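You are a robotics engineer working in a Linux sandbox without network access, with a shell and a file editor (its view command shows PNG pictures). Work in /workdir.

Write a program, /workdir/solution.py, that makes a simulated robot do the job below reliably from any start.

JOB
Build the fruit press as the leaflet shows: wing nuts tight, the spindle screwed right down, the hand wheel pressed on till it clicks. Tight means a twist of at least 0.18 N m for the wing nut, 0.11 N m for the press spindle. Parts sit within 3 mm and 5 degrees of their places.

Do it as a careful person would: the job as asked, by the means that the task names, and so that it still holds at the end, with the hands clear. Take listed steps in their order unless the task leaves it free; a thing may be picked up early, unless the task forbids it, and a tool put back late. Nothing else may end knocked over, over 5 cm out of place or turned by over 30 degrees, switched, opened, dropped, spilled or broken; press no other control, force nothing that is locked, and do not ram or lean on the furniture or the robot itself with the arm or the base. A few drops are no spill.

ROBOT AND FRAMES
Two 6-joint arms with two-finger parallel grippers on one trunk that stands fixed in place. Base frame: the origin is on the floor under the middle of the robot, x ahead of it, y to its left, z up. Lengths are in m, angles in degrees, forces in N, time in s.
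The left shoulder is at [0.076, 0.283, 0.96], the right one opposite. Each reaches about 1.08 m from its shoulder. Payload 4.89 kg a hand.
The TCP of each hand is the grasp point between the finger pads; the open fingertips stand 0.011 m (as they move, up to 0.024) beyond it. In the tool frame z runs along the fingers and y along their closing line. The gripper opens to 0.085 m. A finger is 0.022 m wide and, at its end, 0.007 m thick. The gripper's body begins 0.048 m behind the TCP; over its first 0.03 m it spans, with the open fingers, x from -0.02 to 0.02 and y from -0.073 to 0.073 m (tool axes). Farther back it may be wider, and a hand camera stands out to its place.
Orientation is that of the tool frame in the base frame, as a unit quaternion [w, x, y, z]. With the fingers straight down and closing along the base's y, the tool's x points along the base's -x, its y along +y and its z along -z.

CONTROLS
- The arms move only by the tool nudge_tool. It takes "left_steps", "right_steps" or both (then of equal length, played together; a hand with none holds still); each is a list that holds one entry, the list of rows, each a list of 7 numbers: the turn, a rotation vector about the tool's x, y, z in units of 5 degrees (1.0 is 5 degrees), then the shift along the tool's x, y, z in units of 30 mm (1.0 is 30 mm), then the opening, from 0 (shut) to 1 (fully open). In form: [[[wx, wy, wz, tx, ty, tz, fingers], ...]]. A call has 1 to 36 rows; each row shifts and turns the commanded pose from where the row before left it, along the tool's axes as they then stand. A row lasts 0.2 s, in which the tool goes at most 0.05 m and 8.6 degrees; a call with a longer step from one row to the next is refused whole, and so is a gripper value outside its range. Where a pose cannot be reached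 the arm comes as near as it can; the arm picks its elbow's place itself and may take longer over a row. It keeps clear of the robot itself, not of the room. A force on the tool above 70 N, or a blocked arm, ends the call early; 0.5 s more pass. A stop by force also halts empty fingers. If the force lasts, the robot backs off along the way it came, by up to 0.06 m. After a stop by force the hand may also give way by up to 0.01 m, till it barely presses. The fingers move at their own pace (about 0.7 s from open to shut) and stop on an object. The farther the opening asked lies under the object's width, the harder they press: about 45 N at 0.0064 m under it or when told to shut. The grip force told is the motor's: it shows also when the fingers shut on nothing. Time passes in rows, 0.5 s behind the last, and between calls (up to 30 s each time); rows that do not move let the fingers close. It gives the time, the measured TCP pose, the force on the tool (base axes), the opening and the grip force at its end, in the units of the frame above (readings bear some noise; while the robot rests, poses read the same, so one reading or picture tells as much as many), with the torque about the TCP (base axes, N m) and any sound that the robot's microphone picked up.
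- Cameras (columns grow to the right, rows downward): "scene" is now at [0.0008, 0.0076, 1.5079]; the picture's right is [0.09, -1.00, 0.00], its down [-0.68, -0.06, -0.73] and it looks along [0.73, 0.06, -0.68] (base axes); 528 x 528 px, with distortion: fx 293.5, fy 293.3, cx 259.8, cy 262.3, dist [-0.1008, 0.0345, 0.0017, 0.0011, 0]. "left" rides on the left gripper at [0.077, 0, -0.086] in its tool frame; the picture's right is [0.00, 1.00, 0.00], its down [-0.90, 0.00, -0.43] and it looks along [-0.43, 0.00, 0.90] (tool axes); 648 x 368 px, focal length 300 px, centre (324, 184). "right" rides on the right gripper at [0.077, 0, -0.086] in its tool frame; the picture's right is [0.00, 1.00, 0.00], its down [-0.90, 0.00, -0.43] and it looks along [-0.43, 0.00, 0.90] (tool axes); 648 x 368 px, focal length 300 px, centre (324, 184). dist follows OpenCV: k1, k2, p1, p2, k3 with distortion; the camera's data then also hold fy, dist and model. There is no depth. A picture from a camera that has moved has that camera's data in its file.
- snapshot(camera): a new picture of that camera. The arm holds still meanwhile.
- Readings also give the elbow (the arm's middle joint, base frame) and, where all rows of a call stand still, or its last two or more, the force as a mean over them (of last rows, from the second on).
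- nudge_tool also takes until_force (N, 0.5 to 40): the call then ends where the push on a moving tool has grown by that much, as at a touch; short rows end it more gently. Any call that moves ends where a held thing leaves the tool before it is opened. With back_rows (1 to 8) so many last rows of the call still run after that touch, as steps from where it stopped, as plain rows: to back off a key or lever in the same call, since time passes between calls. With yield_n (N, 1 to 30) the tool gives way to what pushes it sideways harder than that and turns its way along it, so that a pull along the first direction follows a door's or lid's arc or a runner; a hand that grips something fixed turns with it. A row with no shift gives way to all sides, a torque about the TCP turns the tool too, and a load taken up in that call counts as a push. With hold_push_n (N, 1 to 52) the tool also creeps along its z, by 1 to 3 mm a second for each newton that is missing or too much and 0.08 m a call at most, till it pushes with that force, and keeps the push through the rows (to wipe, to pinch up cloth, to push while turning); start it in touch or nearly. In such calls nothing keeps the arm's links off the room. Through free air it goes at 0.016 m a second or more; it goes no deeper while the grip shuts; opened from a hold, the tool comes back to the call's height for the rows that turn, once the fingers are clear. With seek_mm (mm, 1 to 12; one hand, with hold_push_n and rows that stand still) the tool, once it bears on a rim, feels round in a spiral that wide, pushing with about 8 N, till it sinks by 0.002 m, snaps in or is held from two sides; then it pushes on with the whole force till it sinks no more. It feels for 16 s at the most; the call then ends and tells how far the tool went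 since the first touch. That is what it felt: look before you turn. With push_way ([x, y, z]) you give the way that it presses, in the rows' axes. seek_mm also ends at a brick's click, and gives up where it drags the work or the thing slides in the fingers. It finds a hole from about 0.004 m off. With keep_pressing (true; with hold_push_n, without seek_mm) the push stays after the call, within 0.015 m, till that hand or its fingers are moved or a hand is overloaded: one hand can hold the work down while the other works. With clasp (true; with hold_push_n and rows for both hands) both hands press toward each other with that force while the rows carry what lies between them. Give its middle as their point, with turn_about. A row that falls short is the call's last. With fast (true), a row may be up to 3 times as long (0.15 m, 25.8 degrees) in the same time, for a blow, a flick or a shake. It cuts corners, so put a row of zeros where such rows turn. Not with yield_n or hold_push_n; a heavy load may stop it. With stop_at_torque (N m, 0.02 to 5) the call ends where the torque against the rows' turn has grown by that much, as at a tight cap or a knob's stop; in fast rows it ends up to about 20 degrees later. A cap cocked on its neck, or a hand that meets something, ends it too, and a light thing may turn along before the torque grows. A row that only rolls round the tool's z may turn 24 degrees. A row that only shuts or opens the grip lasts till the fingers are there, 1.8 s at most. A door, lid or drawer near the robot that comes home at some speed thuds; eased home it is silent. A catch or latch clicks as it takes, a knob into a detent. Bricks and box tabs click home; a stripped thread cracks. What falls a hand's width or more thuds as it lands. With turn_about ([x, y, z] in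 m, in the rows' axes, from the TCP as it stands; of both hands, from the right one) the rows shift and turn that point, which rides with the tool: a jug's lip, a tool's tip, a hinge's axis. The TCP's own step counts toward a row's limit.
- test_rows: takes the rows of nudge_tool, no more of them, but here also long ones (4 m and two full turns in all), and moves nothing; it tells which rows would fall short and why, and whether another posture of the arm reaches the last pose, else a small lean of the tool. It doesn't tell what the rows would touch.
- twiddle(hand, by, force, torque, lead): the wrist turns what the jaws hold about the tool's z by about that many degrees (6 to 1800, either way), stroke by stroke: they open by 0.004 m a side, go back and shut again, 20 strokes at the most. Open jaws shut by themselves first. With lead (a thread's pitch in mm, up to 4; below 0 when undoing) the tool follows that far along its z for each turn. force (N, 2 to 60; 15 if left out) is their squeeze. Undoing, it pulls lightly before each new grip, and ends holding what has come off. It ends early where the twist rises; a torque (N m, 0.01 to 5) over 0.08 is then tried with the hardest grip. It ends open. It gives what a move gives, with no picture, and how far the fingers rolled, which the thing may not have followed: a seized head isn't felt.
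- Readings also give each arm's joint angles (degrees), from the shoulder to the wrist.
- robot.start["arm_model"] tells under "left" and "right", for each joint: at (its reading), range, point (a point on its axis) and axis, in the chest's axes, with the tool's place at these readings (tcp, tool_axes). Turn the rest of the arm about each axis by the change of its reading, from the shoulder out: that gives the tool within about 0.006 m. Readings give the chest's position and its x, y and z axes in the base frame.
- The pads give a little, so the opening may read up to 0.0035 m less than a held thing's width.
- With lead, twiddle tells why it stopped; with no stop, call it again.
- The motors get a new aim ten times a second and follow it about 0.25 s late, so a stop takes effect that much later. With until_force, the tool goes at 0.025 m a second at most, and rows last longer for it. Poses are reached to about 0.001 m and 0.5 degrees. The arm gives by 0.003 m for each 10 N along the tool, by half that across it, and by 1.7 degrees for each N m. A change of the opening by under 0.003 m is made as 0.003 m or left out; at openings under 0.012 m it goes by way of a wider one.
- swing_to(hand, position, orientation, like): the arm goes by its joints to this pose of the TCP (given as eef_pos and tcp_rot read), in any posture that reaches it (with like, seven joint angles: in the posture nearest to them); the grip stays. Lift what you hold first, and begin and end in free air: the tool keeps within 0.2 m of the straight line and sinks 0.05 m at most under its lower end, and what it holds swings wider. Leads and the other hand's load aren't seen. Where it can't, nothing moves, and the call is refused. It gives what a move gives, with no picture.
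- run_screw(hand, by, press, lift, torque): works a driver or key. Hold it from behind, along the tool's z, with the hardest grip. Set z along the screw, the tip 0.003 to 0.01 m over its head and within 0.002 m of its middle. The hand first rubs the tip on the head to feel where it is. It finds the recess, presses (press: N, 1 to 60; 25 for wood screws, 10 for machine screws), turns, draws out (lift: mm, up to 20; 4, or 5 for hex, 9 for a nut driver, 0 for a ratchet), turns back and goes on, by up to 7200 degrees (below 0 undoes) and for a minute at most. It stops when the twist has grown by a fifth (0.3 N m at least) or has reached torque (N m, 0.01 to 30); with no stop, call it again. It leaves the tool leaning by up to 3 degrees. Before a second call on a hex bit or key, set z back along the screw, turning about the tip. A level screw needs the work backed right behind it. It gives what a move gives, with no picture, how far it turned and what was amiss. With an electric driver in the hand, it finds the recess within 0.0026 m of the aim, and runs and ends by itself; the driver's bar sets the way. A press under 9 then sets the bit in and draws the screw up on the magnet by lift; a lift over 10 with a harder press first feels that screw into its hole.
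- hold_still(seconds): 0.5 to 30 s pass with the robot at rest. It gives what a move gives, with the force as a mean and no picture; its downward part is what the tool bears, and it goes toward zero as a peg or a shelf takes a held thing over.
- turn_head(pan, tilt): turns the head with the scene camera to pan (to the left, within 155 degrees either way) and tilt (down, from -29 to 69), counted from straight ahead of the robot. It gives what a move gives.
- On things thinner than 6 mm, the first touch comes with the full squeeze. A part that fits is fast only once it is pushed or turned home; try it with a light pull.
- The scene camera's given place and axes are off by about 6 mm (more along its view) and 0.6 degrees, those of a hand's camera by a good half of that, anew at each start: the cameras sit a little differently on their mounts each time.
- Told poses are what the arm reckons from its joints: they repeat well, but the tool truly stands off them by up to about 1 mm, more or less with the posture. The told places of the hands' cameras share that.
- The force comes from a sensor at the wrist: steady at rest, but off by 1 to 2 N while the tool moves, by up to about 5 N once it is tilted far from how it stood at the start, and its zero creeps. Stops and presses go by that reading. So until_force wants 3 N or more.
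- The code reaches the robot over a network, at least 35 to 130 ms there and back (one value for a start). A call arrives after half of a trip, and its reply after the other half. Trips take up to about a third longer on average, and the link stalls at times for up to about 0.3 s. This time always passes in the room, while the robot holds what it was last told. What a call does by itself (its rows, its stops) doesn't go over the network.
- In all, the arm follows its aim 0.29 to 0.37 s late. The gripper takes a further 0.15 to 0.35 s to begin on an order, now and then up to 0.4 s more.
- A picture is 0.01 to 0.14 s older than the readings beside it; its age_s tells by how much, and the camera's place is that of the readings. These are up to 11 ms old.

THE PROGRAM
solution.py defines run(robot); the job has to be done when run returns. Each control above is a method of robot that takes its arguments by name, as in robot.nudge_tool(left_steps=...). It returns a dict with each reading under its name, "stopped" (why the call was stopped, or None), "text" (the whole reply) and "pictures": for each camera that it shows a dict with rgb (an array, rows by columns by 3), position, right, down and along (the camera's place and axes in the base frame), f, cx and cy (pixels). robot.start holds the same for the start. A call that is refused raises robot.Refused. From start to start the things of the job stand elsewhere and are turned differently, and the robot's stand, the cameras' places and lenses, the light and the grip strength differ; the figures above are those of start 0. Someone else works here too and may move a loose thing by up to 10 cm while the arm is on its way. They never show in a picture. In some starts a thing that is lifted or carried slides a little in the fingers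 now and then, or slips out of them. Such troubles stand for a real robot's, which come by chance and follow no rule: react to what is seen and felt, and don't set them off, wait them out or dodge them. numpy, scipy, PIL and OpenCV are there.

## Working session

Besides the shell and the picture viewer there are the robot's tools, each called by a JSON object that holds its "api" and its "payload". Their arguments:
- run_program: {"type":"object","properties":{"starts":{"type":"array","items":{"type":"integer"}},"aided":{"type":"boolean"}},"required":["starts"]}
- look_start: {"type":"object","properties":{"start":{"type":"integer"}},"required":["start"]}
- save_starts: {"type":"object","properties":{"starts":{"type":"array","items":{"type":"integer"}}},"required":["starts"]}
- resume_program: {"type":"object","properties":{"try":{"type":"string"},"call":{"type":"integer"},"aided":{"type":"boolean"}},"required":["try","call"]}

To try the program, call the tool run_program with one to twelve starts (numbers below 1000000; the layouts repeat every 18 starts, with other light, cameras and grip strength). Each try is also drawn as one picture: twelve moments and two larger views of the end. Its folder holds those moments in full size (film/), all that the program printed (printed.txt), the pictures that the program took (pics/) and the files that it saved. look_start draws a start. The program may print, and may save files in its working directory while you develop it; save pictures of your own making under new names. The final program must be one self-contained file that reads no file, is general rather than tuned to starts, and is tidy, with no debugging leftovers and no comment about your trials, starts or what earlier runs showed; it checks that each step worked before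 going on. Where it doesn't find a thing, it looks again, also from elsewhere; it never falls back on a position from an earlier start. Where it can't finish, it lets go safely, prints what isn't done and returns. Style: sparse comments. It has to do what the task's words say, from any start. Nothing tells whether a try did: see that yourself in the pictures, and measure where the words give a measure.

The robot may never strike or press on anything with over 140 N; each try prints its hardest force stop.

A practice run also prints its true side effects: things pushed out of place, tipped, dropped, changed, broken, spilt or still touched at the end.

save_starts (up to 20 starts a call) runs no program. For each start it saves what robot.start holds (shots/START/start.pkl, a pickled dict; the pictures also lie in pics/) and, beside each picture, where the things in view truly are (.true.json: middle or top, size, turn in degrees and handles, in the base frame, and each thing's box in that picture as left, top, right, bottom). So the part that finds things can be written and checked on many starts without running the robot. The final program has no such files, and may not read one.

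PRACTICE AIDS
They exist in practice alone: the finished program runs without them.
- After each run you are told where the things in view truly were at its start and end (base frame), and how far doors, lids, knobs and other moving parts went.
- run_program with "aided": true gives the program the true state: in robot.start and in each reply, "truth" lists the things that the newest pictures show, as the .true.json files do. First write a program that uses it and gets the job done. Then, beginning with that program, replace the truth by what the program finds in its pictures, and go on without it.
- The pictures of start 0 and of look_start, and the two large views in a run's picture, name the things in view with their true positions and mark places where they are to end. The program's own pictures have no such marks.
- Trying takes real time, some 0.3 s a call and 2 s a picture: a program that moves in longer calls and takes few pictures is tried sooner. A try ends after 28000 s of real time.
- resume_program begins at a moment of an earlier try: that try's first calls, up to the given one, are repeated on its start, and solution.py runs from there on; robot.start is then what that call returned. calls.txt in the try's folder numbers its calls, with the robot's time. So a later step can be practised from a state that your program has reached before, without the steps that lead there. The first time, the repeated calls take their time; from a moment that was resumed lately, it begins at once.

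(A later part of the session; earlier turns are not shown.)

```bash
cd /workdir; cat src/30_parts.py src/40_find.py
```

```text
# ---------------------------------------------------------------- the parts

TABLE = 0.740
BOARD = 10 * MM


def green(r, g, b):
    return (g > 1.08 * r) & (g > 0.95 * b)


def red(r, g, b):
    return (r > 1.9 * g) & (b > 0.55 * g)


def wood(r, g, b):
    return (r > 1.05 * g) & (r < 2.4 * g) & (g > 1.1 * b)


def brass(r, g, b):
    return (r > g) & (r < 2.4 * g) & (g > 1.8 * b)


def steel(r, g, b):
    return (r < 1.55 * g) & (g < 1.6 * b) & (g < 1.1 * r)


class Grip:
    """Where the fingers take a part: the tool's pose in the part's frame, the width, and a cost."""

    def __init__(self, point, across, approach, width, depth, aside, cost):
        R = np.c_[np.cross(across, approach), across, approach]
        self.point, self.width, self.cost = np.array(point) * MM, width * MM, cost
        self.T = pose(self.point + R @ [aside * MM, 0, depth * MM - fingertip(self.width)], R)


def grips(point, across, width, depths, leans=range(-60, 61, 10), cost=0.0, asides=(0,), down=-Z):
    """A fan of grips, leaning about the closing line; depths are fingertip depths in mm, best first."""
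    return [Grip(point, side * across, turn(across, lean) @ down, width, depth, aside,
                 cost + abs(lean) / 60 + (depths[0] - depth) / 12 + abs(aside) / 24)
            for depth, lean, aside, side in itertools.product(depths, leans, asides, (1, -1))]


class Part:
    """turns: how many ways round it looks the same (0: round); ends: its height, if its two ends are alike.
    lies: the ways it can lie other than upright."""

    def __init__(self, name, shape, colour, paint, turns=1, ends=0, lies=(), grips=(), weight=0.5):
        self.name, self.shape, self.colour, self.paint = name, shape, colour, np.array(paint, float) * MM
        self.turns, self.ends, self.lies, self.weight = turns, ends, lies, weight
        self.grips = sorted(grips, key=lambda grip: grip.cost)
        self.skin = shape.solids.skin(7 * MM if turns != 1 else 20 * MM)
        self.middle = (self.skin.min(0) + self.skin.max(0)) / 2
        self.radius = np.linalg.norm(self.skin - self.middle, axis=1).max()
        self.alike = [pose(R=turn(Z, a)) for a in np.arange(0, 360, 360 / (turns or 24))]
        if ends:
            self.alike += [S @ pose(Z * ends * MM, turn(X, 180)) for S in self.alike]

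    def foot(self, R):
        """How far the part, turned by R, reaches below its origin."""
        return -(self.skin @ R[2]).min() if self.grips else 0


def ring(r, z, n=12):
    return [turn(Z, a) @ [r, 0, z] for a in np.arange(0, 360, 360 / n)]


def base_part():
    s = Shape(3)
    for k in range(10):
        R = turn(Z, 36 * k)
        for x, half, bright in ((52.4, 16, 1), (56.1, 15, -1), (67.9, 15, 1), (71.7, 21, -1)):
            s.line(R @ [x, -half, 58.3], R @ [x, half, 58.3], bright * R @ X)
        for side in (-1, 1):
            s.line(R @ [60, side * 17.4, 58.3], R @ [68, side * 17.4, 58.3], side * R @ Y)
    s.circle(88.5, 52.1, bright=1, arc=(-170, 170))
    for arc in ((-170, -102), (-78, 78), (102, 170)):
        s.circle(92.8, 52.1, arc=arc)
    s.cylinder(92, 29, 38, rims=False, sides=False)
    s.cylinder(92, 38, 51.5, bore=88.5, rims=False, sides=False).cylinder(74, 38, 57.5, bore=53, rims=False, sides=False)
    s.box((-119, -14, 27), (-88, 14, 48), edges=False)
    for foot in ((0, -107), (0, 107), *itertools.product((-65, 65), (-46, 46))):
        s.cylinder(10, 0, 29, at=foot, rims=False, sides=False)
    for y in (-1, 1):
        s.box((-15.6, y * 88, 29), (15.6, y * 123.6, 49.5), edges=False)
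        s.cylinder(4.9, 52, 174, at=(0, y * 108), rims=False).cylinder(3.9, 174, 187, at=(0, y * 108), rims=False)
        s.path([(-15.6, y * 93, 49.6), (-15.6, y * 123.6, 49.6), (15.6, y * 123.6, 49.6), (15.6, y * 93, 49.6)])
    return Part('base', s, green, ring(90, 52))


def board_part(name):
    s = Shape(5).box((-140, -135, 0), (140, 135, 10), edges=False)
    s.path([(-140, -135, 10), (140, -135, 10), (140, 135, 10), (-140, 135, 10), (-140, -135, 10)])
    if name == 'rack':
        for x in (-30.8, -49, -95.8, -114):
            s.box((x - 3.2, -130, 10), (x + 3.2, 130, 30), edges=False)
            s.path([(x - 3.5, -130, 30.3), (x + 3.5, -130, 30.3), (x + 3.5, 130, 30.3), (x - 3.5, 130, 30.3),
                    (x - 3.5, -130, 30.3)])
            for side in (-3.5, 3.5):
                s.line((x + side, -130, 10), (x + side, 130, 10))
        for x in (25, 95):
            s.cylinder(4.7, 10, 38, at=(x, -90), rims=False, sides=False)
    else:
        s.cylinder(14.4, 10, 44.6, 7.5, SOCKET[:2] / MM, rims=False).circle(14.4, 44.6, SOCKET[:2] / MM)
        for y in (-65, 65):
            s.box((90, y - 5, 10), (130, y + 5, 22), edges=False)
    return Part(name, s, None, [])


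def table_part():
    s = Shape(12).box((-350, -600, -30), (350, 600, -10), edges=False)
    return Part('table', s.path([(50, -600, 0), (-350, -600, 0), (-350, 600, 0), (50, 600, 0)]), None, [])


def leaflet_part():
    s, R = Shape(6), turn(Y, 29.5)
    s.box((0, -212, 0), (150, 212, 302), R, edges=False)
    for height in (0, 8, 95, 183):
        s.line(R @ [0, -202, height] + 3 * Z, R @ [0, 202, height] + 3 * Z)
    for y in (-210, -202, -101, 0, 101, 202, 210):
        s.line(R @ [0, y, 8] + 3 * Z, R @ [0, y, 200] + 3 * Z)
    return Part('leaflet', s, steel, [R @ [0, y, z] + 3 * Z for y in range(-195, 200, 30) for z in (4, 100)])


def crossbar_part():
    s = Shape(3).box((-16, -123, 0), (16, 123, 18), edges=False).cylinder(14.2, 18, 28, rims=False, sides=False)
    for z, side in itertools.product((0, 18), (-1, 1)):
        s.line((side * 15.9, -108, z), (side * 15.9, 108, z))
        s.circle(15.9, z, (0, side * 108), arc=(0, side * 180) if side > 0 else (180, 360))
        s.circle(5.4, z, (0, side * 108), bright=1)
    s.circle(14.2, 27.7).circle(7.3, 27.7, bright=1)
    holds = [g for y, cost in ((0, 0), (-25, 0.5), (25, 0.5)) for g in grips((0, y, 11), X, 32, (9, 4, 0), cost=cost)]
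    return Part('crossbar', s, green, [(0, y, 18) for y in (-90, -60, -30, 30, 60, 90)], 2, grips=holds, weight=5.5)


def nut_part():
    s = Shape(1.5).cylinder(8.85, 0, 12, bore=4.2, rims=False).circle(8.85, 12).circle(8.7, 0)
    s.circle(4.6, 11.6, bright=1).circle(4.6, 0.3, bright=1)
    for side in (-1, 1):
        s.box((0, -1.9, 9), (side * 9.7, 1.9, 23), turn(Y, side * 36), False)
        s.box((side * 15, -1.9, 13), (side * 21.2, 1.9, 20.2), edges=False).line((side * 21, -2, 20.3), (side * 21, 2, 20.3))
        for y in (-1.8, 1.8):
            s.path([(side * x, y, z) for x, z in ((9, 13), (14.5, 20.7), (21, 20.3), (21.7, 12.6), (13.7, 1.9), (9, 1.3))])
    holds = grips((0, 0, 7), Y, 18, (5, 2), asides=(0, -6, 6)) + grips((22, 0, 16), Y, 4, (5, 0), cost=1.5)
    holds += grips((0, 0, 14), X, 43, (8, 4), range(-60, 61, 15), 0.5, (0, -7, 7))
    holds += grips((0, 0, 12.6), X, 43, (3,), range(100, 166, 15), 0.5, (-7, 7))
    # For a nut on its side: the inner pad meets both wings alike, or else stays above them.
    for lean, x, y, width in ((0, 0, -6, 15.5), (15, 1, -4.5, 15), (30, 3, -4, 15), (45, 6, -5, 13),
                              (0, 0, 3.5, 12), (15, 6, 3, 12), (30, 6, 4, 12), (45, 8, 4, 12)):
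        for side in (-1, 1) if lean else (1,):
            holds += grips(turn(Z, side * lean) @ [side * x, y, width / 2], Z, width, (0,), (side * lean,), 1 + (y > 0), down=-Y)
    paint = ring(7, 12, 6) + ring(7, 0, 4) + ring(8.85, 6, 6) + [(x, y, 13) for x in (-16, 16) for y in (-1.9, 1.9)]
    lies = [turn(X, 90) @ turn(Z, roll) for roll in (0, -17, 17)] + [turn(X, 130), turn(Y, 36)]
    return Part('wing nut', s, brass, paint, 2, lies=lies, grips=holds)


def stave_part():
    holds = grips((0, 0, 85), X, 10, (9, 3), (0, -7, 7, -15, 15, -22, 22, -30, 30, -45, 45, -60, 60))
    holds += grips((0, 0, 82), Y, 33, (10, 2), cost=1.0)
    for z, leans in ((74, range(40, 91, 10)), (50, (70, 80, 90))):
        for lean in leans:
            # For a stave that lies flat: the pads' lowest corners stay 3 mm above what it lies on.
            depth = (2 - 11 * math.cos(math.radians(lean))) / math.sin(math.radians(lean))
            holds += grips((0, 0, z), Y, 33, (depth,), (-lean, lean), 1.2) + grips((0, 0, z), X, 10, (5,), (-lean, lean), 1.0)
    paint = [(0, y, z) for y in (-10, 0, 10) for z in (0, 95)]
    paint += [(x, y, z) for x, y in ((5, 0), (-5, 0), (0, 16.5), (0, -16.5)) for z in (15, 47, 80)]
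    return Part('stave', Shape().box((-5, -16.3, 0.2), (5, 16.3, 94.8)), wood, paint, 2, 95, [turn(X, 90), turn(Y, 90)], holds)


def wheel_part():
    s = Shape(3).cylinder(42.3, 3.5, 6.5, bore=32.7, rims=False, sides=False).circle(42.5, 5).circle(32.5, 5)
    s.cylinder(13, 0, 25.5, rims=False).cylinder(9, 25.5, 29.3, rims=False, sides=False).circle(13, 25.5).circle(9, 29.3)
    return Part('hand wheel', s, red, ring(37.5, 9) + ring(5, 29, 4), 0, lies=[turn(X, 150)],
                grips=grips((0, 0, 20), Y, 26, (8, 4, 0)))


SOCKET = np.array([34, 19, 10]) * MM
SLOTS = (-39.9 * MM, -104.9 * MM)
TABLETOP, BASE, RACK, TRAY = table_part(), base_part(), board_part('rack'), board_part('tray')
LEAFLET, CROSSBAR, NUT, STAVE, WHEEL = leaflet_part(), crossbar_part(), nut_part(), stave_part(), wheel_part()
STRAINER = Part('strainer', Shape(3).cylinder(51, 0, 70, bore=48.3, rims=False).circle(51, 70).circle(48.3, 70).circle(51, 0)
                .cylinder(48.3, 0, 30, rims=False, sides=False), steel, ring(49.6, 70), 0, lies=[turn(X, 90)],
                grips=grips((0, 49.3, 57), Y, 3.5, (18, 12), (0, -15, 15, -30, 30, -45, 45)), weight=3.7)
PLATE = Part('plate', Shape(3).cylinder(45.9, 0, 13.3).cylinder(12.7, 13.3, 74), wood, ring(35, 13) + ring(6, 74, 4), 0,
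             lies=[turn(X, 119)], grips=grips((0, 0, 63), Y, 25.5, (10,), range(-90, 91, 10)))
HOOP = Part('hoop', Shape(3).cylinder(75.8, 0, 20, bore=70, rims=False).cylinder(70, 15, 20, bore=59.8, rims=False, sides=False)
            .circle(75.8, 20).circle(59.8, 20).circle(75.8, 0), green, ring(68, 20), 0,
            grips=grips((0, 67.5, 14), Y, 17, (7, 4, 1), (0, -15, 15, -30, 30)), weight=2.4)
TUBE = Part('spacer tube', Shape(2).cylinder(10, 0, 105, bore=5.3, rims=False).circle(9.9, 0).circle(9.9, 105)
            .circle(5.3, 0, bright=1).circle(5.3, 105, bright=1), steel, ring(8, 105, 6) + ring(8, 0, 6) + ring(10, 52, 6), 0, 105,
            [turn(X, 90)], grips((0, 0, 93), Y, 20, (10, 4, -1)) + grips((0, 0, 65), Y, 20, (6, 2), (-90, -75, 75, 90), 1.0))
SPINDLE = Part('spindle', Shape(2).cylinder(14.8, 74, 92, rims=False).circle(14, 74).circle(14, 92).circle(5, 92).circle(3, 106)
               .cylinder(5, 92, 105, rims=False).cylinder(6, 0, 74, rims=False), steel, ring(10, 92, 8) + ring(14.8, 83, 8), 0,
               lies=[turn(X, 84), turn(X, 90)], grips=grips((0, 0, 83), Y, 29.5, (14, 8, 2)))


# ---------------------------------------------------------------- finding things

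class Sweep:
    """The edges of several views, laid onto level planes over a part of the table."""

    def __init__(self, views, lo, hi, res=1.25 * MM):
        self.views, self.lo, self.res = views, np.array(lo[:2]), res
        self.size = ((np.array(hi[:2]) - self.lo) / res / 2).astype(int) * 2
        self.planes = {}

    def plane(self, height):
        """Twice the edges' direction as cosine and sine, weighted by their trust."""
        w, h = self.size
        total = np.zeros((3, h, w), np.float32)
        xs, ys = np.arange(w, dtype=np.float32)[None], np.arange(h, dtype=np.float32)[:, None]
        for view in self.views:
            K = np.array([[view.f, 0, view.centre[0]], [0, view.f, view.centre[1]], [0, 0, 1]])
            H = K @ inv(view.T)[:3] @ [[self.res, 0, self.lo[0]], [0, self.res, self.lo[1]], [0, 0, height], [0, 0, 1]]
            H = H.astype(np.float32)
            depth = H[2, 0] * xs + H[2, 1] * ys + H[2, 2]
            u, v = ((H[k, 0] * xs + H[k, 1] * ys + H[k, 2]) / np.maximum(depth, 0.03) for k in (0, 1))
            a, b, c, seen = (layer / FINE for layer in cv2.split(cv2.remap(view.ridges, u, v, cv2.INTER_LINEAR)))
            fresh = (cv2.remap(view.fresh, u, v, cv2.INTER_LINEAR) / np.float32(255)) ** 2
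            ux, uy, vx, vy = H[0, 0] - u * H[2, 0], H[0, 1] - u * H[2, 1], H[1, 0] - v * H[2, 0], H[1, 1] - v * H[2, 1]
            px, py = a * ux + b * vx, b * ux + c * vx
            xx, xy, yy = px * ux + py * vx, px * uy + py * vy, (a * uy + 2 * b * vy) * uy + c * vy * vy
            seen *= fresh * (depth > 0.05) / (1 + np.square(np.square(depth / 0.4)))
            weight = seen * fresh * (a + c) / (np.maximum(xx + yy, cv2.magnitude(yy - xx, 2 * xy)) + 1e-6)
            total += [(yy - xx) * weight, -2 * xy * weight, seen]
        return total[:2] / (total[2] + 0.5)

    def tinted(self, colour, height, grain):
        """Where on the grid several views show a spot of this colour at about this height."""
        w, h = self.size // grain
        points = np.dstack([*np.meshgrid(np.arange(w), np.arange(h)), np.zeros((h, w))]) * self.res * grain + [*self.lo, height]
        seen = [(view.inside(uv), sample(view.rgb, uv)) for view in self.views for uv in [view.project(points)]]
        share = sum(inside & colour(*np.float32(cv2.split(rgb))) for inside, rgb in seen) / (sum(inside for inside, _ in seen) + 1)
        size = round(12 * MM / self.res / grain) | 1
        return cv2.dilate(np.clip(cv2.blur(np.float32(share), (size, size)) * 3 - 0.3, 0.1, 1), np.ones((size, size)))

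    def scores(self, points, tangents, grain):
        """For each place on a grid that is so many times coarser: how well edge points round it match."""
        w, h = self.size // grain
        total = np.zeros((h, w), np.float32)
        cells = np.round(points[:, :2] / self.res / grain).astype(int).tolist()
        levels = np.round(points[:, 2] / self.res / grain / 2).astype(int).tolist()
        twice = 2 * np.arctan2(tangents[:, 1], tangents[:, 0])
        for (i, j), level, *ks in zip(cells, levels, np.cos(twice).tolist(), np.sin(twice).tolist()):
            if abs(i) < w and abs(j) < h:
                if level not in self.planes:
                    self.planes[level] = [cv2.pyrDown(plane) if grain > 1 else plane
                                          for plane in self.plane(level * self.res * grain * 2)]
                to = total[max(0, -j):h - max(0, j), max(0, -i):w - max(0, i)]
                for plane, k in zip(self.planes[level], ks):
                    cv2.scaleAdd(plane[max(0, j):h + min(0, j), max(0, i):w + min(0, i)], k / len(cells), to, to)
        return total

    def peaks(self, part, ways, floors, span=None):
        """The best matching poses among those that rest in one of the ways on one of the floors."""
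        grain = 1 + (len(ways) > 5)
        best = np.full(self.size[::-1] // grain, -1, np.float32)
        which, poses, self.planes = np.zeros(best.shape, np.int32), [], {}
        masks = {floor: self.tinted(part.colour, floor + 10 * MM, grain) if part is NUT else 1 for floor in floors}
        for R in ways:
            points, tangents = upper_edges(part, R)
            for yaw, floor in itertools.product(yaws(part, R, span, (1 + 2 * grain) * MM), floors):
                T = pose((floor + part.foot(R)) * Z - turn(Z, yaw) @ R @ part.middle * [1, 1, 0], turn(Z, yaw) @ R)
                score = self.scores(apply(T, points), tangents @ T[:3, :3].T, grain) * masks[floor]
                np.putmask(which, score > best, len(poses))
                best = cv2.max(best, score)
                poses.append(T)
        js, is_ = np.nonzero(best == cv2.dilate(best, np.ones((9 - 2 * grain,) * 2)))
        for n in np.argsort(-best[js, is_])[:400]:
            xy = self.lo + np.array([is_[n], js[n]]) * self.res * grain
            yield Thing(part, shifted(poses[which[js[n], is_[n]]], [*xy, 0]))


def upper_edges(part, R, most=64):
    """The level edges of a part that show from most sides above it, as points and tangents."""
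    rows = part.shape.edges
    rows = rows[np.abs(rows[:, 3:6] @ R[2]) < 0.75]
    eyes = [part.middle + R.T @ eye for eye in np.array(ring(0.13, 0.28, 5))]
    rows = rows[np.mean([~part.shape.solids.hide(eye, rows[:, :3]) for eye in eyes], 0) > 0.7]
    for _, r, heights in part.shape.outlines if abs(R[2, 2]) < 0.75 else ():
        for side in (-r, r):
            sides = [[*(unit(np.cross(Z, R[2])) * side + Z * z), *Z, 0, 0, 0] for z in heights]
            rows = np.vstack([rows, sides])
    rows = rows[np.linspace(0, len(rows) - 1, min(most, len(rows))).astype(int)]
    return rows[:, :3], rows[:, 3:6]


def yaws(part, R, span, step):
    """All directions that a part can face, so that its ends move by about a step from one to the next."""
    level = abs(R[2, 2]) > 0.999
    if level and not part.turns:
        return [0]
    span = span or (0, 360 / part.turns if level else 180 if part.ends and abs(R[2, 2]) < 0.01 else 360)
    length = np.linalg.norm(((part.skin - part.middle) @ R.T)[:, :2], axis=1).max()
    return np.arange(*span, 30 if not part.turns and abs(R[2, 2]) > 0.95 else np.degrees(step / length))


def rests(part, tier):
    """The ways in which a part may rest: upright, then lying on a flat, then leaning anyhow."""
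    if tier < 2:
        return [np.eye(3)] if tier == 0 else list(part.lies) or [turn(X, 180)]
    step = np.degrees(5.5 * MM / part.radius)
    tilts = np.arange(90 if part.ends else 180 if part.lies else 30, step / 2, -step)
    return [turn(X, tilt) @ turn(Z, roll) for tilt in tilts
            for roll in (np.arange(0, 180, 22.5 / np.sin(np.radians(tilt)) ** 0.7) if part is NUT else (0, 90)[:part.turns or 1])]


def painted(part, T, views, clutter=Solids()):
    """The share of the part's visible sample points that have its colour."""
    if part.colour is None:
        return 1.0
    points = apply(T, part.paint)
    hidden = clutter + part.shape.solids.moved(T)
    colours = [view.colours(points)[view.sees(points, hidden)] for view in views]
    colours = np.vstack(colours + [np.zeros((1, 3))])
    return part.colour(*colours.T).mean()


def best_views(views, point, count, clutter=Solids()):
    """The views that see the point from nearest by, those with a free line of sight first."""
    seeing = [v for v in views if v.sees(point[None], Solids())[0] and v.inside(v.project(point), 15)]
    return sorted(seeing, key=lambda v: np.linalg.norm(v.T[:3, 3] - point) + 0.2 * clutter.hide(v.T[:3, 3], point[None])[0])[:count]


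class Thing:
    def __init__(self, part, T, score=1.0):
        self.part, self.T, self.score = part, T, score
        self.built = False

    @property
    def solids(self):
        return self.part.shape.solids.moved(self.T)

    @property
    def middle(self):
        return apply(self.T, self.part.middle)

    @property
    def upright(self):
        """The cosine of its lean."""
        return abs(self.T[2, 2]) if self.part.ends else self.T[2, 2]

    @property
    def top(self):
        return np.r_[self.middle[:2], apply(self.T, self.part.skin)[:, 2].max()]


def solids_of(things):
    return sum((thing.solids for thing in things), Solids())


def joined(things, T):
    """Upright things as one shape in the frame T."""
    shape = Shape(3)
    for thing in things:
        P, own = inv(T) @ thing.T, thing.part.shape
        shape.solids += own.solids.moved(P)
        ways = (own.edges[:, 3:].reshape(-1, 3) @ P[:3, :3].T).reshape(-1, 6)
        shape.edges = np.vstack([shape.edges, np.c_[apply(P, own.edges[:, :3]), ways]])
        shape.outlines += [(apply(P, [*at, 0])[:2], r, heights * P[2, 2] + P[2, 3]) for at, r, heights in own.outlines]
    return shape


def scattered(thing, count):
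    """Poses a few mm and degrees round a thing's, on the same level."""
    luck = np.random.default_rng(0)
    spin = 0.025 / thing.part.radius * 8
    return [pose(thing.middle + luck.normal(0, 2.5 * MM, 3) * [1, 1, 0], turn(Z, luck.normal(0, spin))) @ shifted(thing.T, -thing.middle)
            for _ in range(count)]


def settle(part, T, views, clutter, slack=3, reaches=(3, 2, 2), lean=None):
    """Fit a resting part, and rate it by its edges and its colour."""
    views = best_views(views, Thing(part, T).top, 7, clutter) if part.grips else views
    lean = lean or (1.5 if np.abs(T[2, :3]).max() > 0.999 else 5)
    found = fit(part.shape, T, views, (slack, slack, min(lean, 3), lean, lean, 6), clutter, reaches, part.middle)
    enough = min(1, found.count / (min(len(views), 2) * 0.2 * len(part.shape.edges) + 1))
    return Thing(part, found.T, found.score * enough * min(1, 0.3 + painted(part, found.T, views, clutter)))


def possible(thing, others, overlap=2.8 * MM):
    """Whether a thing is over the table and clear of the others."""
    if not thing.part.grips:
        return True
    skin = apply(thing.T, thing.part.skin)
    solids = solids_of(others).near(thing.middle, thing.part.radius)
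    tops = [other.solids for other in others if other.part is TABLETOP]
    return solids.distance(np.vstack([skin, (skin + thing.middle) / 2])).min() > -overlap and \
        all(top.distance(np.array([[*thing.middle[:2], TABLE - 0.02]])) < 0 for top in tops)


def find(part, sweep, ways, floors, known, count, least, span=None):
    """Up to so many more things of a kind, the best first."""
    clutter, loosely = solids_of(known), len(ways) > 5
    guesses = (guess for guess in sweep.peaks(part, ways, floors, span) if possible(guess, known, (4.5 + 2 * loosely) * MM))
    guesses = [settle(part, guess.T, sweep.views, clutter, *(4, (5, 3, 2, 2), 10) * loosely)
               for guess in itertools.islice(guesses, (14 if part.grips else 1) + 4 * count)]
    found = []
    for thing in sorted(guesses, key=lambda thing: -thing.score):
        if thing.score > 0.6 * least and len(found) < count and possible(thing, known + found, 4.5 * MM):
            clutter = solids_of(known + found)
            loose = settle(part, thing.T, sweep.views, clutter, 4, (7, 5, 3, 2, 2), 12 if part.grips else 1)
            thing = loose if loose.score > max(thing.score + 0.05, least + 0.08) else thing
            if thing.score > least and possible(thing, known + found):
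                found.append(thing)
    return found
```

```bash
cd /workdir; cat src/50_arm.py src/60_cell.py
```

```text
# ---------------------------------------------------------------- an arm

FULL = 0.085
SHOULDER = np.array([0.06, 0.42, 0.96])
UPPER, FORE, SIDESTEP, WRIST, HAND = 0.425, 0.392, 0.134, 0.1, 0.242
MAX_ROLL = 172
STRETCH = 3 * MM


class Mishap(Exception):
    pass


class Slipped(Mishap):
    pass


class Arm:
    def __init__(self, robot, side):
        self.robot, self.side = robot, side
        self.mirror = np.array([1, 1 if side == 'left' else -1, 1])
        self.camera, self.heard = Camera(), ''
        self.held = self.source = self.hold = self.grip = self.span = self.base = None
        self.read(robot.start)
        self.aim, self.opening = self.T, min(self.width, FULL)
        picture = robot.start['pictures'][side]
        self.mount = inv(self.T) @ pose(picture['position'], camera_axes(picture))

    def read(self, reply):
        w, *xyz = reply[self.side + '_tcp_rot']
        self.T = pose(reply[self.side + '_eef_pos'], Rotation.from_quat([*xyz, w]).as_matrix())
        self.width = reply[self.side + '_width']
        self.force = np.array(reply[self.side + '_contact_force'])
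        self.torque = np.array(reply[self.side + '_wrist_torque'])
        self.heard += ''.join(line for line in reply['text'].splitlines() if line.startswith('heard'))
        if 'heard' in reply['text']: log('  HEARD', [line for line in reply['text'].splitlines() if 'heard' in line])  #dbg
        self.reply = reply  #dbg
        return reply

    @property
    def emptied(self):
        return self.held is not None and self.width < 1.2 * MM

    def posture(self, T):
        """The reach to spare, the last joint's angle, and points along the wrist and the forearm."""
        p, x, y, z = (T[:3, k] * self.mirror for k in (3, 0, 1, 2))
        centre = p - HAND * z - SHOULDER
        a = math.atan2(centre[1], centre[0]) + math.asin(min(1, SIDESTEP / math.hypot(*centre[:2])))
        out, side = np.array([math.cos(a), math.sin(a), 0]), np.array([-math.sin(a), math.cos(a), 0])
        w = np.array([-z[2] * side[1], z[2] * side[0], z[0] * side[1] - z[1] * side[0]])
        sine = math.hypot(*w)
        w /= max(sine, 1e-9)
        joint = centre - WRIST * w
        r, h = joint @ out, joint[2]
        far = math.hypot(r, h)
        spare = min(UPPER + FORE - far, far - 0.3, sine - 0.4)
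        rise = math.atan2(h, r) + math.acos(min(1, max(-1, (far ** 2 + UPPER ** 2 - FORE ** 2) / (2 * far * UPPER))))
        elbow, end = UPPER * (out * math.cos(rise) + Z * math.sin(rise)), joint + SIDESTEP * side
        spine = [centre - 0.05 * w, joint, joint - 0.02 * w, joint + 0.07 * side, end, end + 0.02 * side,
                 0.8 * end + 0.2 * elbow, 0.6 * end + 0.4 * elbow]
        roll = math.degrees(math.atan2(-(y @ w) * self.mirror[1], -(x @ w)))
        return spare, roll, (np.array(spine) + SHOULDER) * self.mirror

    def outward(self, p):
        return unit((p - SHOULDER * self.mirror) * [1, 1, 0])

    def rolled(self, p, z, roll):
        """The pose at p that points along z with the last joint at this angle."""
        T = pose(p, align(-Z, z) @ np.diag([-1.0, 1, -1]))
        return T @ pose(R=turn(Z, (self.posture(T)[1] - roll) * self.mirror[1]))

    def reaches(self, T):
        spare, roll, _ = self.posture(T)
        return spare >= STRETCH and abs(roll) <= MAX_ROLL

    def within_reach(self, T, lean):
        """The pose, leant outward by up to so many degrees and then drawn back, till the arm reaches it."""
        out = self.outward(T[:3, 3])
        for _ in range(12):
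            lack = STRETCH - self.posture(T)[0]
            if lack <= 0:
                break
            by = min(lean, np.degrees((lack + 0.3 * MM) / HAND))
            lean -= by
            T = pose(T[:3, 3] - out * (0 if by else lack + 0.3 * MM), turn(np.cross(out, Z), by) @ T[:3, :3])
        return T

    def between(self, A, B, step, swing=7.0):
        """Poses from A to B by a way round that the last joint can go."""
        a, b = self.posture(A)[1], self.posture(B)[1]
        tip = rotvec(align(A[:3, 2], B[:3, 2]))
        n = math.ceil(max(gap(A, B) / step, (abs(b - a) + np.degrees(np.linalg.norm(tip))) / swing, 1e-3))
        return [self.rolled(A[:3, 3] + t * (B[:3, 3] - A[:3, 3]), from_rotvec(t * tip) @ A[:3, 2], a + t * (b - a))
                for t in np.arange(1, n) / n] + [B]

    def rows(self, poses):
        """At most 36 rows, where they end, and the poses that are left over."""
        rows, A = [], self.aim
        for k, B in enumerate(poses):
            step = inv(A) @ B
            w = rotvec(step[:3, :3])
            only_rolls = np.hypot(*w[:2]) + gap(A, B) < 1e-9
            n = math.ceil(max(np.degrees(np.linalg.norm(w)) / (23 if only_rolls else 8.4), gap(A, B) / 0.049, 1e-3))
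            if len(rows) + n > 36 and rows:
                return rows, A, poses[k:]
            for i in range(n):
                shift = from_rotvec(-w * i / n) @ step[:3, 3] / n
                rows.append(np.r_[np.degrees(w) / 5 / n, shift / 0.03, self.opening / FULL].tolist())
            A = B
        return rows, A, []

    def play(self, poses, **options):
        """Run through the poses; tells why the arm stopped, if it did."""
        while poses:
            rows, self.aim, poses = self.rows(poses)
            stopped = self.read(self.robot.nudge_tool(**{self.side + '_steps': [rows]}, **options))['stopped']
            if stopped or 'hold_push_n' in options or gap(self.T, self.aim) > 8 * MM or twist(self.T, self.aim) > 3:
                log('   resync', self.side, diff(self.aim, self.T), (stopped or '')[:95], self.force)  #dbg
                self.aim = self.T
            if self.emptied or self.held and self.width < self.span - 4 * MM:
                self.span = self.width
                raise Slipped(f'the {self.held.part.name} slipped')
            if stopped:
                return stopped
        return None

    def go(self, poses, **options):
        """Move through free air and come to rest."""
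        stopped = self.play(poses + poses[-1:], **options)
        if stopped:
            raise Mishap(f'the arm stopped: {stopped}')
        if np.abs(self.T - self.aim)[:3, 3].max() > 0.9 * MM or twist(self.T, self.aim) > 0.7:
            log('   trim', self.side, diff(self.aim, self.T))  #dbg
            self.aim = self.T

    def slide(self, goal, step, **options):
        return self.play(self.between(self.aim, goal, step), **options)

    def wound(self, T):
        """The last joint's angle, counted the way a screw is tightened."""
        return -self.posture(T)[1] * self.mirror[1]

    def roll(self, by, step, **options):
        n = math.ceil(abs(by) / step + 1e-6)
        return self.play([self.aim @ pose(R=turn(Z, by * k / n)) for k in range(1, n + 1)], **options)

    def push_down(self, force, **options):
        self.play([self.aim] * 14, hold_push_n=force, push_way=(-self.aim[2, :3]).tolist(), **options)
        log('  push', force, options, self.force, [l[:200] for l in self.reply['text'].splitlines() if not l.startswith(('left', 'right', 'chest', 'head', 'time'))])  #dbg

    def twiddle(self, **options):
        reply = self.read(self.robot.twiddle(hand=self.side, **options))
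        self.aim, self.opening = self.T, self.width
        return reply['stopped'] or ''

    def fingers(self, opening):
        self.opening = min(opening, FULL)
        return self.play([self.aim])

    def look(self):
        picture = self.robot.snapshot(camera=self.side)['pictures'][self.side]
        self.T = pose(self.T[:3, 3], camera_axes(picture) @ self.mount[:3, :3].T)
        return View(picture, self.camera, self.T @ self.mount, self.T, self.width)


# ---------------------------------------------------------------- moving about and looking

SURE, LIKELY, HINT = 0.46, 0.36, 0.28
ARM_RADIUS, LOOSE_HEIGHT = 0.055, 0.12
COUNTS = {TABLETOP: 1, RACK: 1, TRAY: 1, LEAFLET: 1, HOOP: 1, CROSSBAR: 1, STRAINER: 1, PLATE: 1, WHEEL: 1, TUBE: 2,
          SPINDLE: 1, STAVE: 10, NUT: 2}
LEFT_SIDE = (RACK, LEAFLET, HOOP, TUBE, STAVE)
FLOORS = TABLE + np.array([0, 10, 22, 30]) * MM


def slab(top):
    return Solids([[1.1, 0, top - 0.1, *np.eye(3).ravel(), 0.6, 1.2, 0.1, -1]])


def levelled(T, height):
    return pose([*T[:2, 3], height], turn(Z, heading(T[:3, 0])))


def backed(T, by):
    return shifted(T, -by * T[:3, 2])


class Cell:
    """The two arms and what is known of the table."""

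    def __init__(self, robot):
        self.arms = self.left, self.right = Arm(robot, 'left'), Arm(robot, 'right')
        self.things, self.base, self.busy = [], None, None
        self.surveyed, self.unseen = False, 0.2
        self.rolls = {arm: itertools.cycle([(140, -10), (70, -90), (20, -140)]) for arm in self.arms}

    def clutter(self, *without):
        return solids_of(thing for thing in self.things if thing not in without)

    def loose(self, part):
        return [thing for thing in self.things if thing.part is part and not thing.built]

    def missing(self, part):
        return COUNTS[part] - sum(thing is not None and thing.part is part
                                  for thing in self.things + [arm.held for arm in self.arms])

    def room(self, arm, T, clutter, enough, opening=None):
        """The free room round the arm, its hand and its load at a pose."""
        _, pads, rest = hand_model(round((arm.width if arm.held or opening is None else opening) / MM))
        points = [pads, rest] + ([apply(arm.hold, arm.held.part.skin)] if arm.held else [])
        return min(clutter.room(apply(T, np.vstack(points)), enough),
                   clutter.room(arm.posture(T)[2], enough + ARM_RADIUS) - ARM_RADIUS)

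    def lowest(self, arm, T):
        return self.room(arm, T, slab(TABLE), 1.0)

    def routes(self, arm, goal):
        """Ways to the goal as three legs: up, over and down."""
        luck = np.random.default_rng(0)
        for k in range(60):
            height = self.unseen + (0.02 + 0.025 * k if k < 9 else luck.uniform(0.02, 0.22))
            ends = [shifted(T, Z * max(0, height - self.lowest(arm, T))) for T in (arm.aim, goal)]
            if k >= 9:
                ends = [shifted(T, luck.normal(0, 0.03, 3) * [1, 1, 0]) for T in ends]
            stops = [arm.aim, *ends, goal]
            lean = 30 if k < 9 else luck.choice([0, 15, 30, 45])
            yield [[arm.within_reach(T, lean) for T in arm.between(A, B, 0.02)] for A, B in zip(stops, stops[1:])]

    def travel(self, arm, goal, opening=FULL):
        """Go over everything to the goal; empty fingers take the opening while they are up there."""
        if self.busy not in (None, arm):
            self.park(self.busy)
        self.busy = arm
        known = self.clutter() + slab(TABLE)
        everything = known + slab(TABLE + self.unseen)
        start, end = (self.room(arm, T, known, 12 * MM, width) - 1.5 * MM for T, width in ((arm.aim, None), (goal, opening)))
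        for up, over, down in self.routes(arm, goal):
            legs = ((over, everything, 11 * MM, opening), (over[:10], everything, 11 * MM, None),
                    (up, known, start, None), (down, known, end, opening))
            if all(self.room(arm, T, clutter, 12 * MM, width) >= need for leg, clutter, need, width in legs for T in leg):
                break
        else:
            raise Mishap('no free way for the arm')
        up, over = (leg + leg[-1:] if len(leg) > 1 or not np.allclose(leg[0], arm.aim) else [] for leg in (up, over))
        if arm.held:
            arm.go(up + over or [arm.aim])
            arm.go(down, until_force=7)
            return
        if opening > arm.width + 5 * MM:
            arm.go(up or [arm.aim])
            up = []
        arm.opening = opening
        arm.go(up + over + down)

    def park(self, arm):
        spot = arm.rolled(np.array([0.5, 0.5, 1.08]) * arm.mirror, -Z, 0)
        self.travel(arm, spot)
        if gap(arm.T, spot) > 0.05:
            raise Mishap(f'the {arm.side} arm could not be drawn aside')
        self.busy = None

    def viewpoint(self, arm, point, roll, distance, lean):
        ray = turn(Y, -19) @ Z
        clutter = self.clutter() + slab(TABLE + self.unseen)
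        for more, farther in sorted(itertools.product(range(0, 61, 4), range(0, 300, 15)), key=lambda k: 5 * k[0] + k[1]):
            z = turn(np.cross(arm.outward(point), Z), min(lean + more, 62)) @ -Z
            T = pose(point)
            for _ in range(3):
                T = arm.rolled(T[:3, 3], z, roll)
                T[:3, 3] = point - T[:3, :3] @ (arm.mount[:3, 3] + ray * (distance + farther * MM))
            if arm.posture(T)[0] > 8 * MM and self.room(arm, T, clutter, 15 * MM, FULL) >= 15 * MM:
                return T
        return None

    def view(self, arm, point, roll, distance=0.27, lean=0):
        """A list with a picture of the point, or an empty one where the arm can't get one."""
        T = self.viewpoint(arm, np.array(point), roll, distance, lean)
        if T is None:
            return []
        self.travel(arm, T)
        view = arm.look()
        if arm.held:
            view.fingers += arm.held.part.shape.solids.moved(view.tool @ arm.hold)
        return [view]

    def views_round(self, arm, point, rolls, distance=0.24):
        rolls = sorted(rolls, reverse=arm.posture(arm.aim)[1] > 0)
        return [view for roll in rolls for view in self.view(arm, point, roll, distance)]

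    def nearest(self, point):
        return self.left if point[1] > -0.06 else self.right

    def move_base(self, T):
        shift = T @ inv(self.base.T)
        for thing in self.things:
            if thing.built:
                thing.T = shift @ thing.T
        self.base.T = T

    def find_base(self):
        views = []
        for arm, x, ys in ((self.left, 0.8, (0.25, 0.1, -0.05)), (self.left, 0.95, (0.0, 0.2, 0.4)), (self.right, 0.8, (-0.1, -0.3))):
            views += [view for y in ys for view in self.view(arm, (x, y, TABLE), 0, 0.4)]
            sweep = Sweep(views, (0.55, -0.45), (1.1, 0.5), 1.5 * MM)
            for thing in find(BASE, sweep, rests(BASE, 0), [TABLE], [], 1, 0.25, (-90, 90)):
                log('base', show(thing.T), thing.score)  #dbg
                return thing
        raise Mishap('the base was not found')

    def relocate_base(self):
        """Find the base anew, with what stands in it."""
        press = Part('press', joined([thing for thing in self.things if thing.built], self.base.T), green, BASE.paint / MM)
        here, yaw = self.base.middle, heading(self.base.T[:3, 0])
        self.unseen = max(LOOSE_HEIGHT, press.skin[:, 2].max() + 0.01)
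        views = self.views_round(self.busy or self.left, here, (-130, -45, 45, 130), 0.35)
        self.unseen = LOOSE_HEIGHT
        sweep = Sweep(views, here - 0.25, here + 0.25, 1.5 * MM)
        for found in find(press, sweep, rests(press, 0), [TABLE], [], 1, 0.25, (yaw - 45, yaw + 45)):
            log('relocated', diff(self.base.T, found.T), found.score)  #dbg
            self.move_base(levelled(found.T, TABLE))
            self.left.base = self.right.base = self.base.T
            return
        raise Mishap('the base was not found again')

    def calibrate(self, arm):
        """Fit the camera's mounting to pictures of the base from all sides."""
        middle = apply(self.base.T, 0.06 * Z)
        views = [view for roll, distance, lean in ((-10, 0.2, 0), (-85, 0.32, 25), (-160, 0.2, 10), (160, 0.3, 0), (80, 0.2, 20))
                 for view in self.view(arm, middle, roll, distance, lean)]
        found = fit(BASE.shape, levelled(self.base.T, TABLE), views, (6, 6, 0.1, 0.02, 0.02, 2),
                    reaches=(10, 8, 5, 3, 2, 2, 2), camera=arm.camera)
        log('calib', arm.side, show(found.T), f'{found.score:.2f}', diff(np.eye(4), arm.camera.fix))  #dbg
        if found.score < 0.35:
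            raise Mishap('the base was not seen clearly')
        arm.base = found.T
        self.move_base(found.T)
        return views

    def area(self, arm):
        return np.sort([self.base.T[:3, 3] + np.array(corner) * arm.mirror
                        for corner in ((-0.27, -0.1, 0), (0.42, 0.66, 0))], axis=0)

    def scan(self, arm, rolls):
        """Pictures of the arm's side of the table."""
        places = [(0.13, 0.07), (0.13, 0.27), (0.08, 0.45), (-0.11, 0.45), (-0.11, 0.27), (-0.11, 0.08)]
        return [view for k, roll in enumerate(rolls) for x, y in places[::(-1) ** k]
                for view in self.view(arm, self.base.T[:3, 3] + np.array([x, y, 0.05]) * arm.mirror, roll, 0.28)]

    def confirm(self, thing, earlier=()):
        """Take a closer look at something that was seen faintly."""
        part, middle = thing.part, thing.middle
        views = self.views_round(self.nearest(middle), middle, (-160, -70, 20, 110), 0.18)
        views = [view.without(self.things) for view in views + best_views(earlier, thing.top, 2, self.clutter())]
        if len(views) < 2:
            return None
        tight, loose = (settle(part, thing.T, views, self.clutter(), *how) for how in ((), (5, (8, 6, 4, 3, 2, 2), 15)))
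        best = loose if loose.score > tight.score + 0.04 or not possible(tight, self.things) else tight
        best.score *= possible(best, self.things)
        sweep = Sweep(views, middle - part.radius - 0.035, middle + part.radius + 0.035)
        foot = thing.T[2, 3] - part.foot(thing.T[:3, :3])
        floors = FLOORS if foot < FLOORS[-1] + 5 * MM else foot + np.array([-6, 0, 6]) * MM
        for tier in range(3):
            if best.score < 0.55:
                best = (find(part, sweep, rests(part, tier), floors, self.things, 1, best.score + 0.04) or [best])[0]
        log('  confirm', part.name, show(best.T), f'{best.score:.2f}', versus(part, best.T))  #dbg
        return best if best.score > (LIKELY if best.upright > 0.99 or part is NUT else SURE - 0.04) else None

    def renew(self, thing):
        """Find out how a thing has come to rest."""
        self.things.remove(thing)
        thing = self.confirm(thing)
        self.things += [thing] if thing else []

    def detect(self, parts, views, area, tiers, doubt=True, floors=None):
        """Add the missing things of these kinds that the views show."""
        for tier, part in itertools.product(tiers, parts):
            if not self.missing(part) or tier and not part.grips:
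                continue
            sweep = Sweep([view.without(self.things) for view in views] if doubt else views, *area)
            usual = FLOORS[:1 if not part.grips else 4 if part is CROSSBAR or tier == 1 else 2]
            for thing in find(part, sweep, rests(part, tier), usual if floors is None else floors, self.things,
                              self.missing(part) + doubt, HINT if doubt or not part.grips else SURE,
                              (-4, 4) if part is TABLETOP else None if part.grips else (-25, 25)):
                log('  found', tier, part.name, show(thing.T), f'{thing.score:.2f}')  #dbg
                if self.missing(part) and possible(thing, self.things):
                    thing = self.confirm(thing, views) if part.grips and (thing.score < SURE or thing.upright < 0.99) else thing
                    self.things += [thing] if thing else []

    def survey_side(self, arm, views=()):
        """Forget the loose things on the arm's side, and find them anew."""
        area = self.area(arm)
        views = [*views, *self.scan(arm, next(self.rolls[arm]))]
        self.things = [thing for thing in self.things if thing.built or thing.part is TABLETOP
                       or (thing.middle[1] > self.base.T[1, 3]) != (arm is self.left)]
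        parts = [part for part in COUNTS
                 if (part in LEFT_SIDE) == (arm is self.left) or part is TABLETOP or part.grips and self.surveyed]
        self.detect(parts, views, area, [0], False)
        self.detect(parts, views, area, range(3))

    def look_again(self, part, place):
        """Survey the side on which something went amiss, and search for a part that isn't found so."""
        self.survey_side(self.left if place[1] > self.base.T[1, 3] else self.right)
        if self.missing(part):
            self.search(part, place)

    def survey(self):
        self.park(self.right)
        self.park(self.left)
        self.base = self.find_base()
        self.base.built, self.things = True, [self.base]
        views = {arm: self.calibrate(arm) for arm in self.arms}
        self.unseen = LOOSE_HEIGHT
        for arm in (self.right, self.left):
            self.survey_side(arm, views[arm])
        self.surveyed = True

    def search(self, part, near=None):
        """Look for missing things of a kind: round a place, then on the press, then all over the table."""
        before, press = self.missing(part), self.base.T[:3, 3]
        spots = [(press + 0.08 * Z, 0.11, TABLE + np.arange(0.038, 0.195, 0.012))]
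        if near is not None:
            spots.insert(0, (np.r_[max(near[0], press[0] - 0.15), near[1], TABLE + 0.04], 0.2, None))
        for spot, half, floors in spots:
            if self.missing(part) == before:
                views = self.views_round(self.nearest(spot), spot, (-150, -90, -30, 30, 90, 150), 1.5 * half + 0.03)
                self.detect([part], views, (spot - half, spot + half), range(3), floors=floors)
        for rolls, arm in itertools.product(((70, -90), (170, 10, -140)), self.arms[::1 if part in LEFT_SIDE else -1]):
            if self.missing(part) < before or self.loose(part):
                return
            self.detect([part], self.scan(arm, rolls), self.area(arm), range(3))
```

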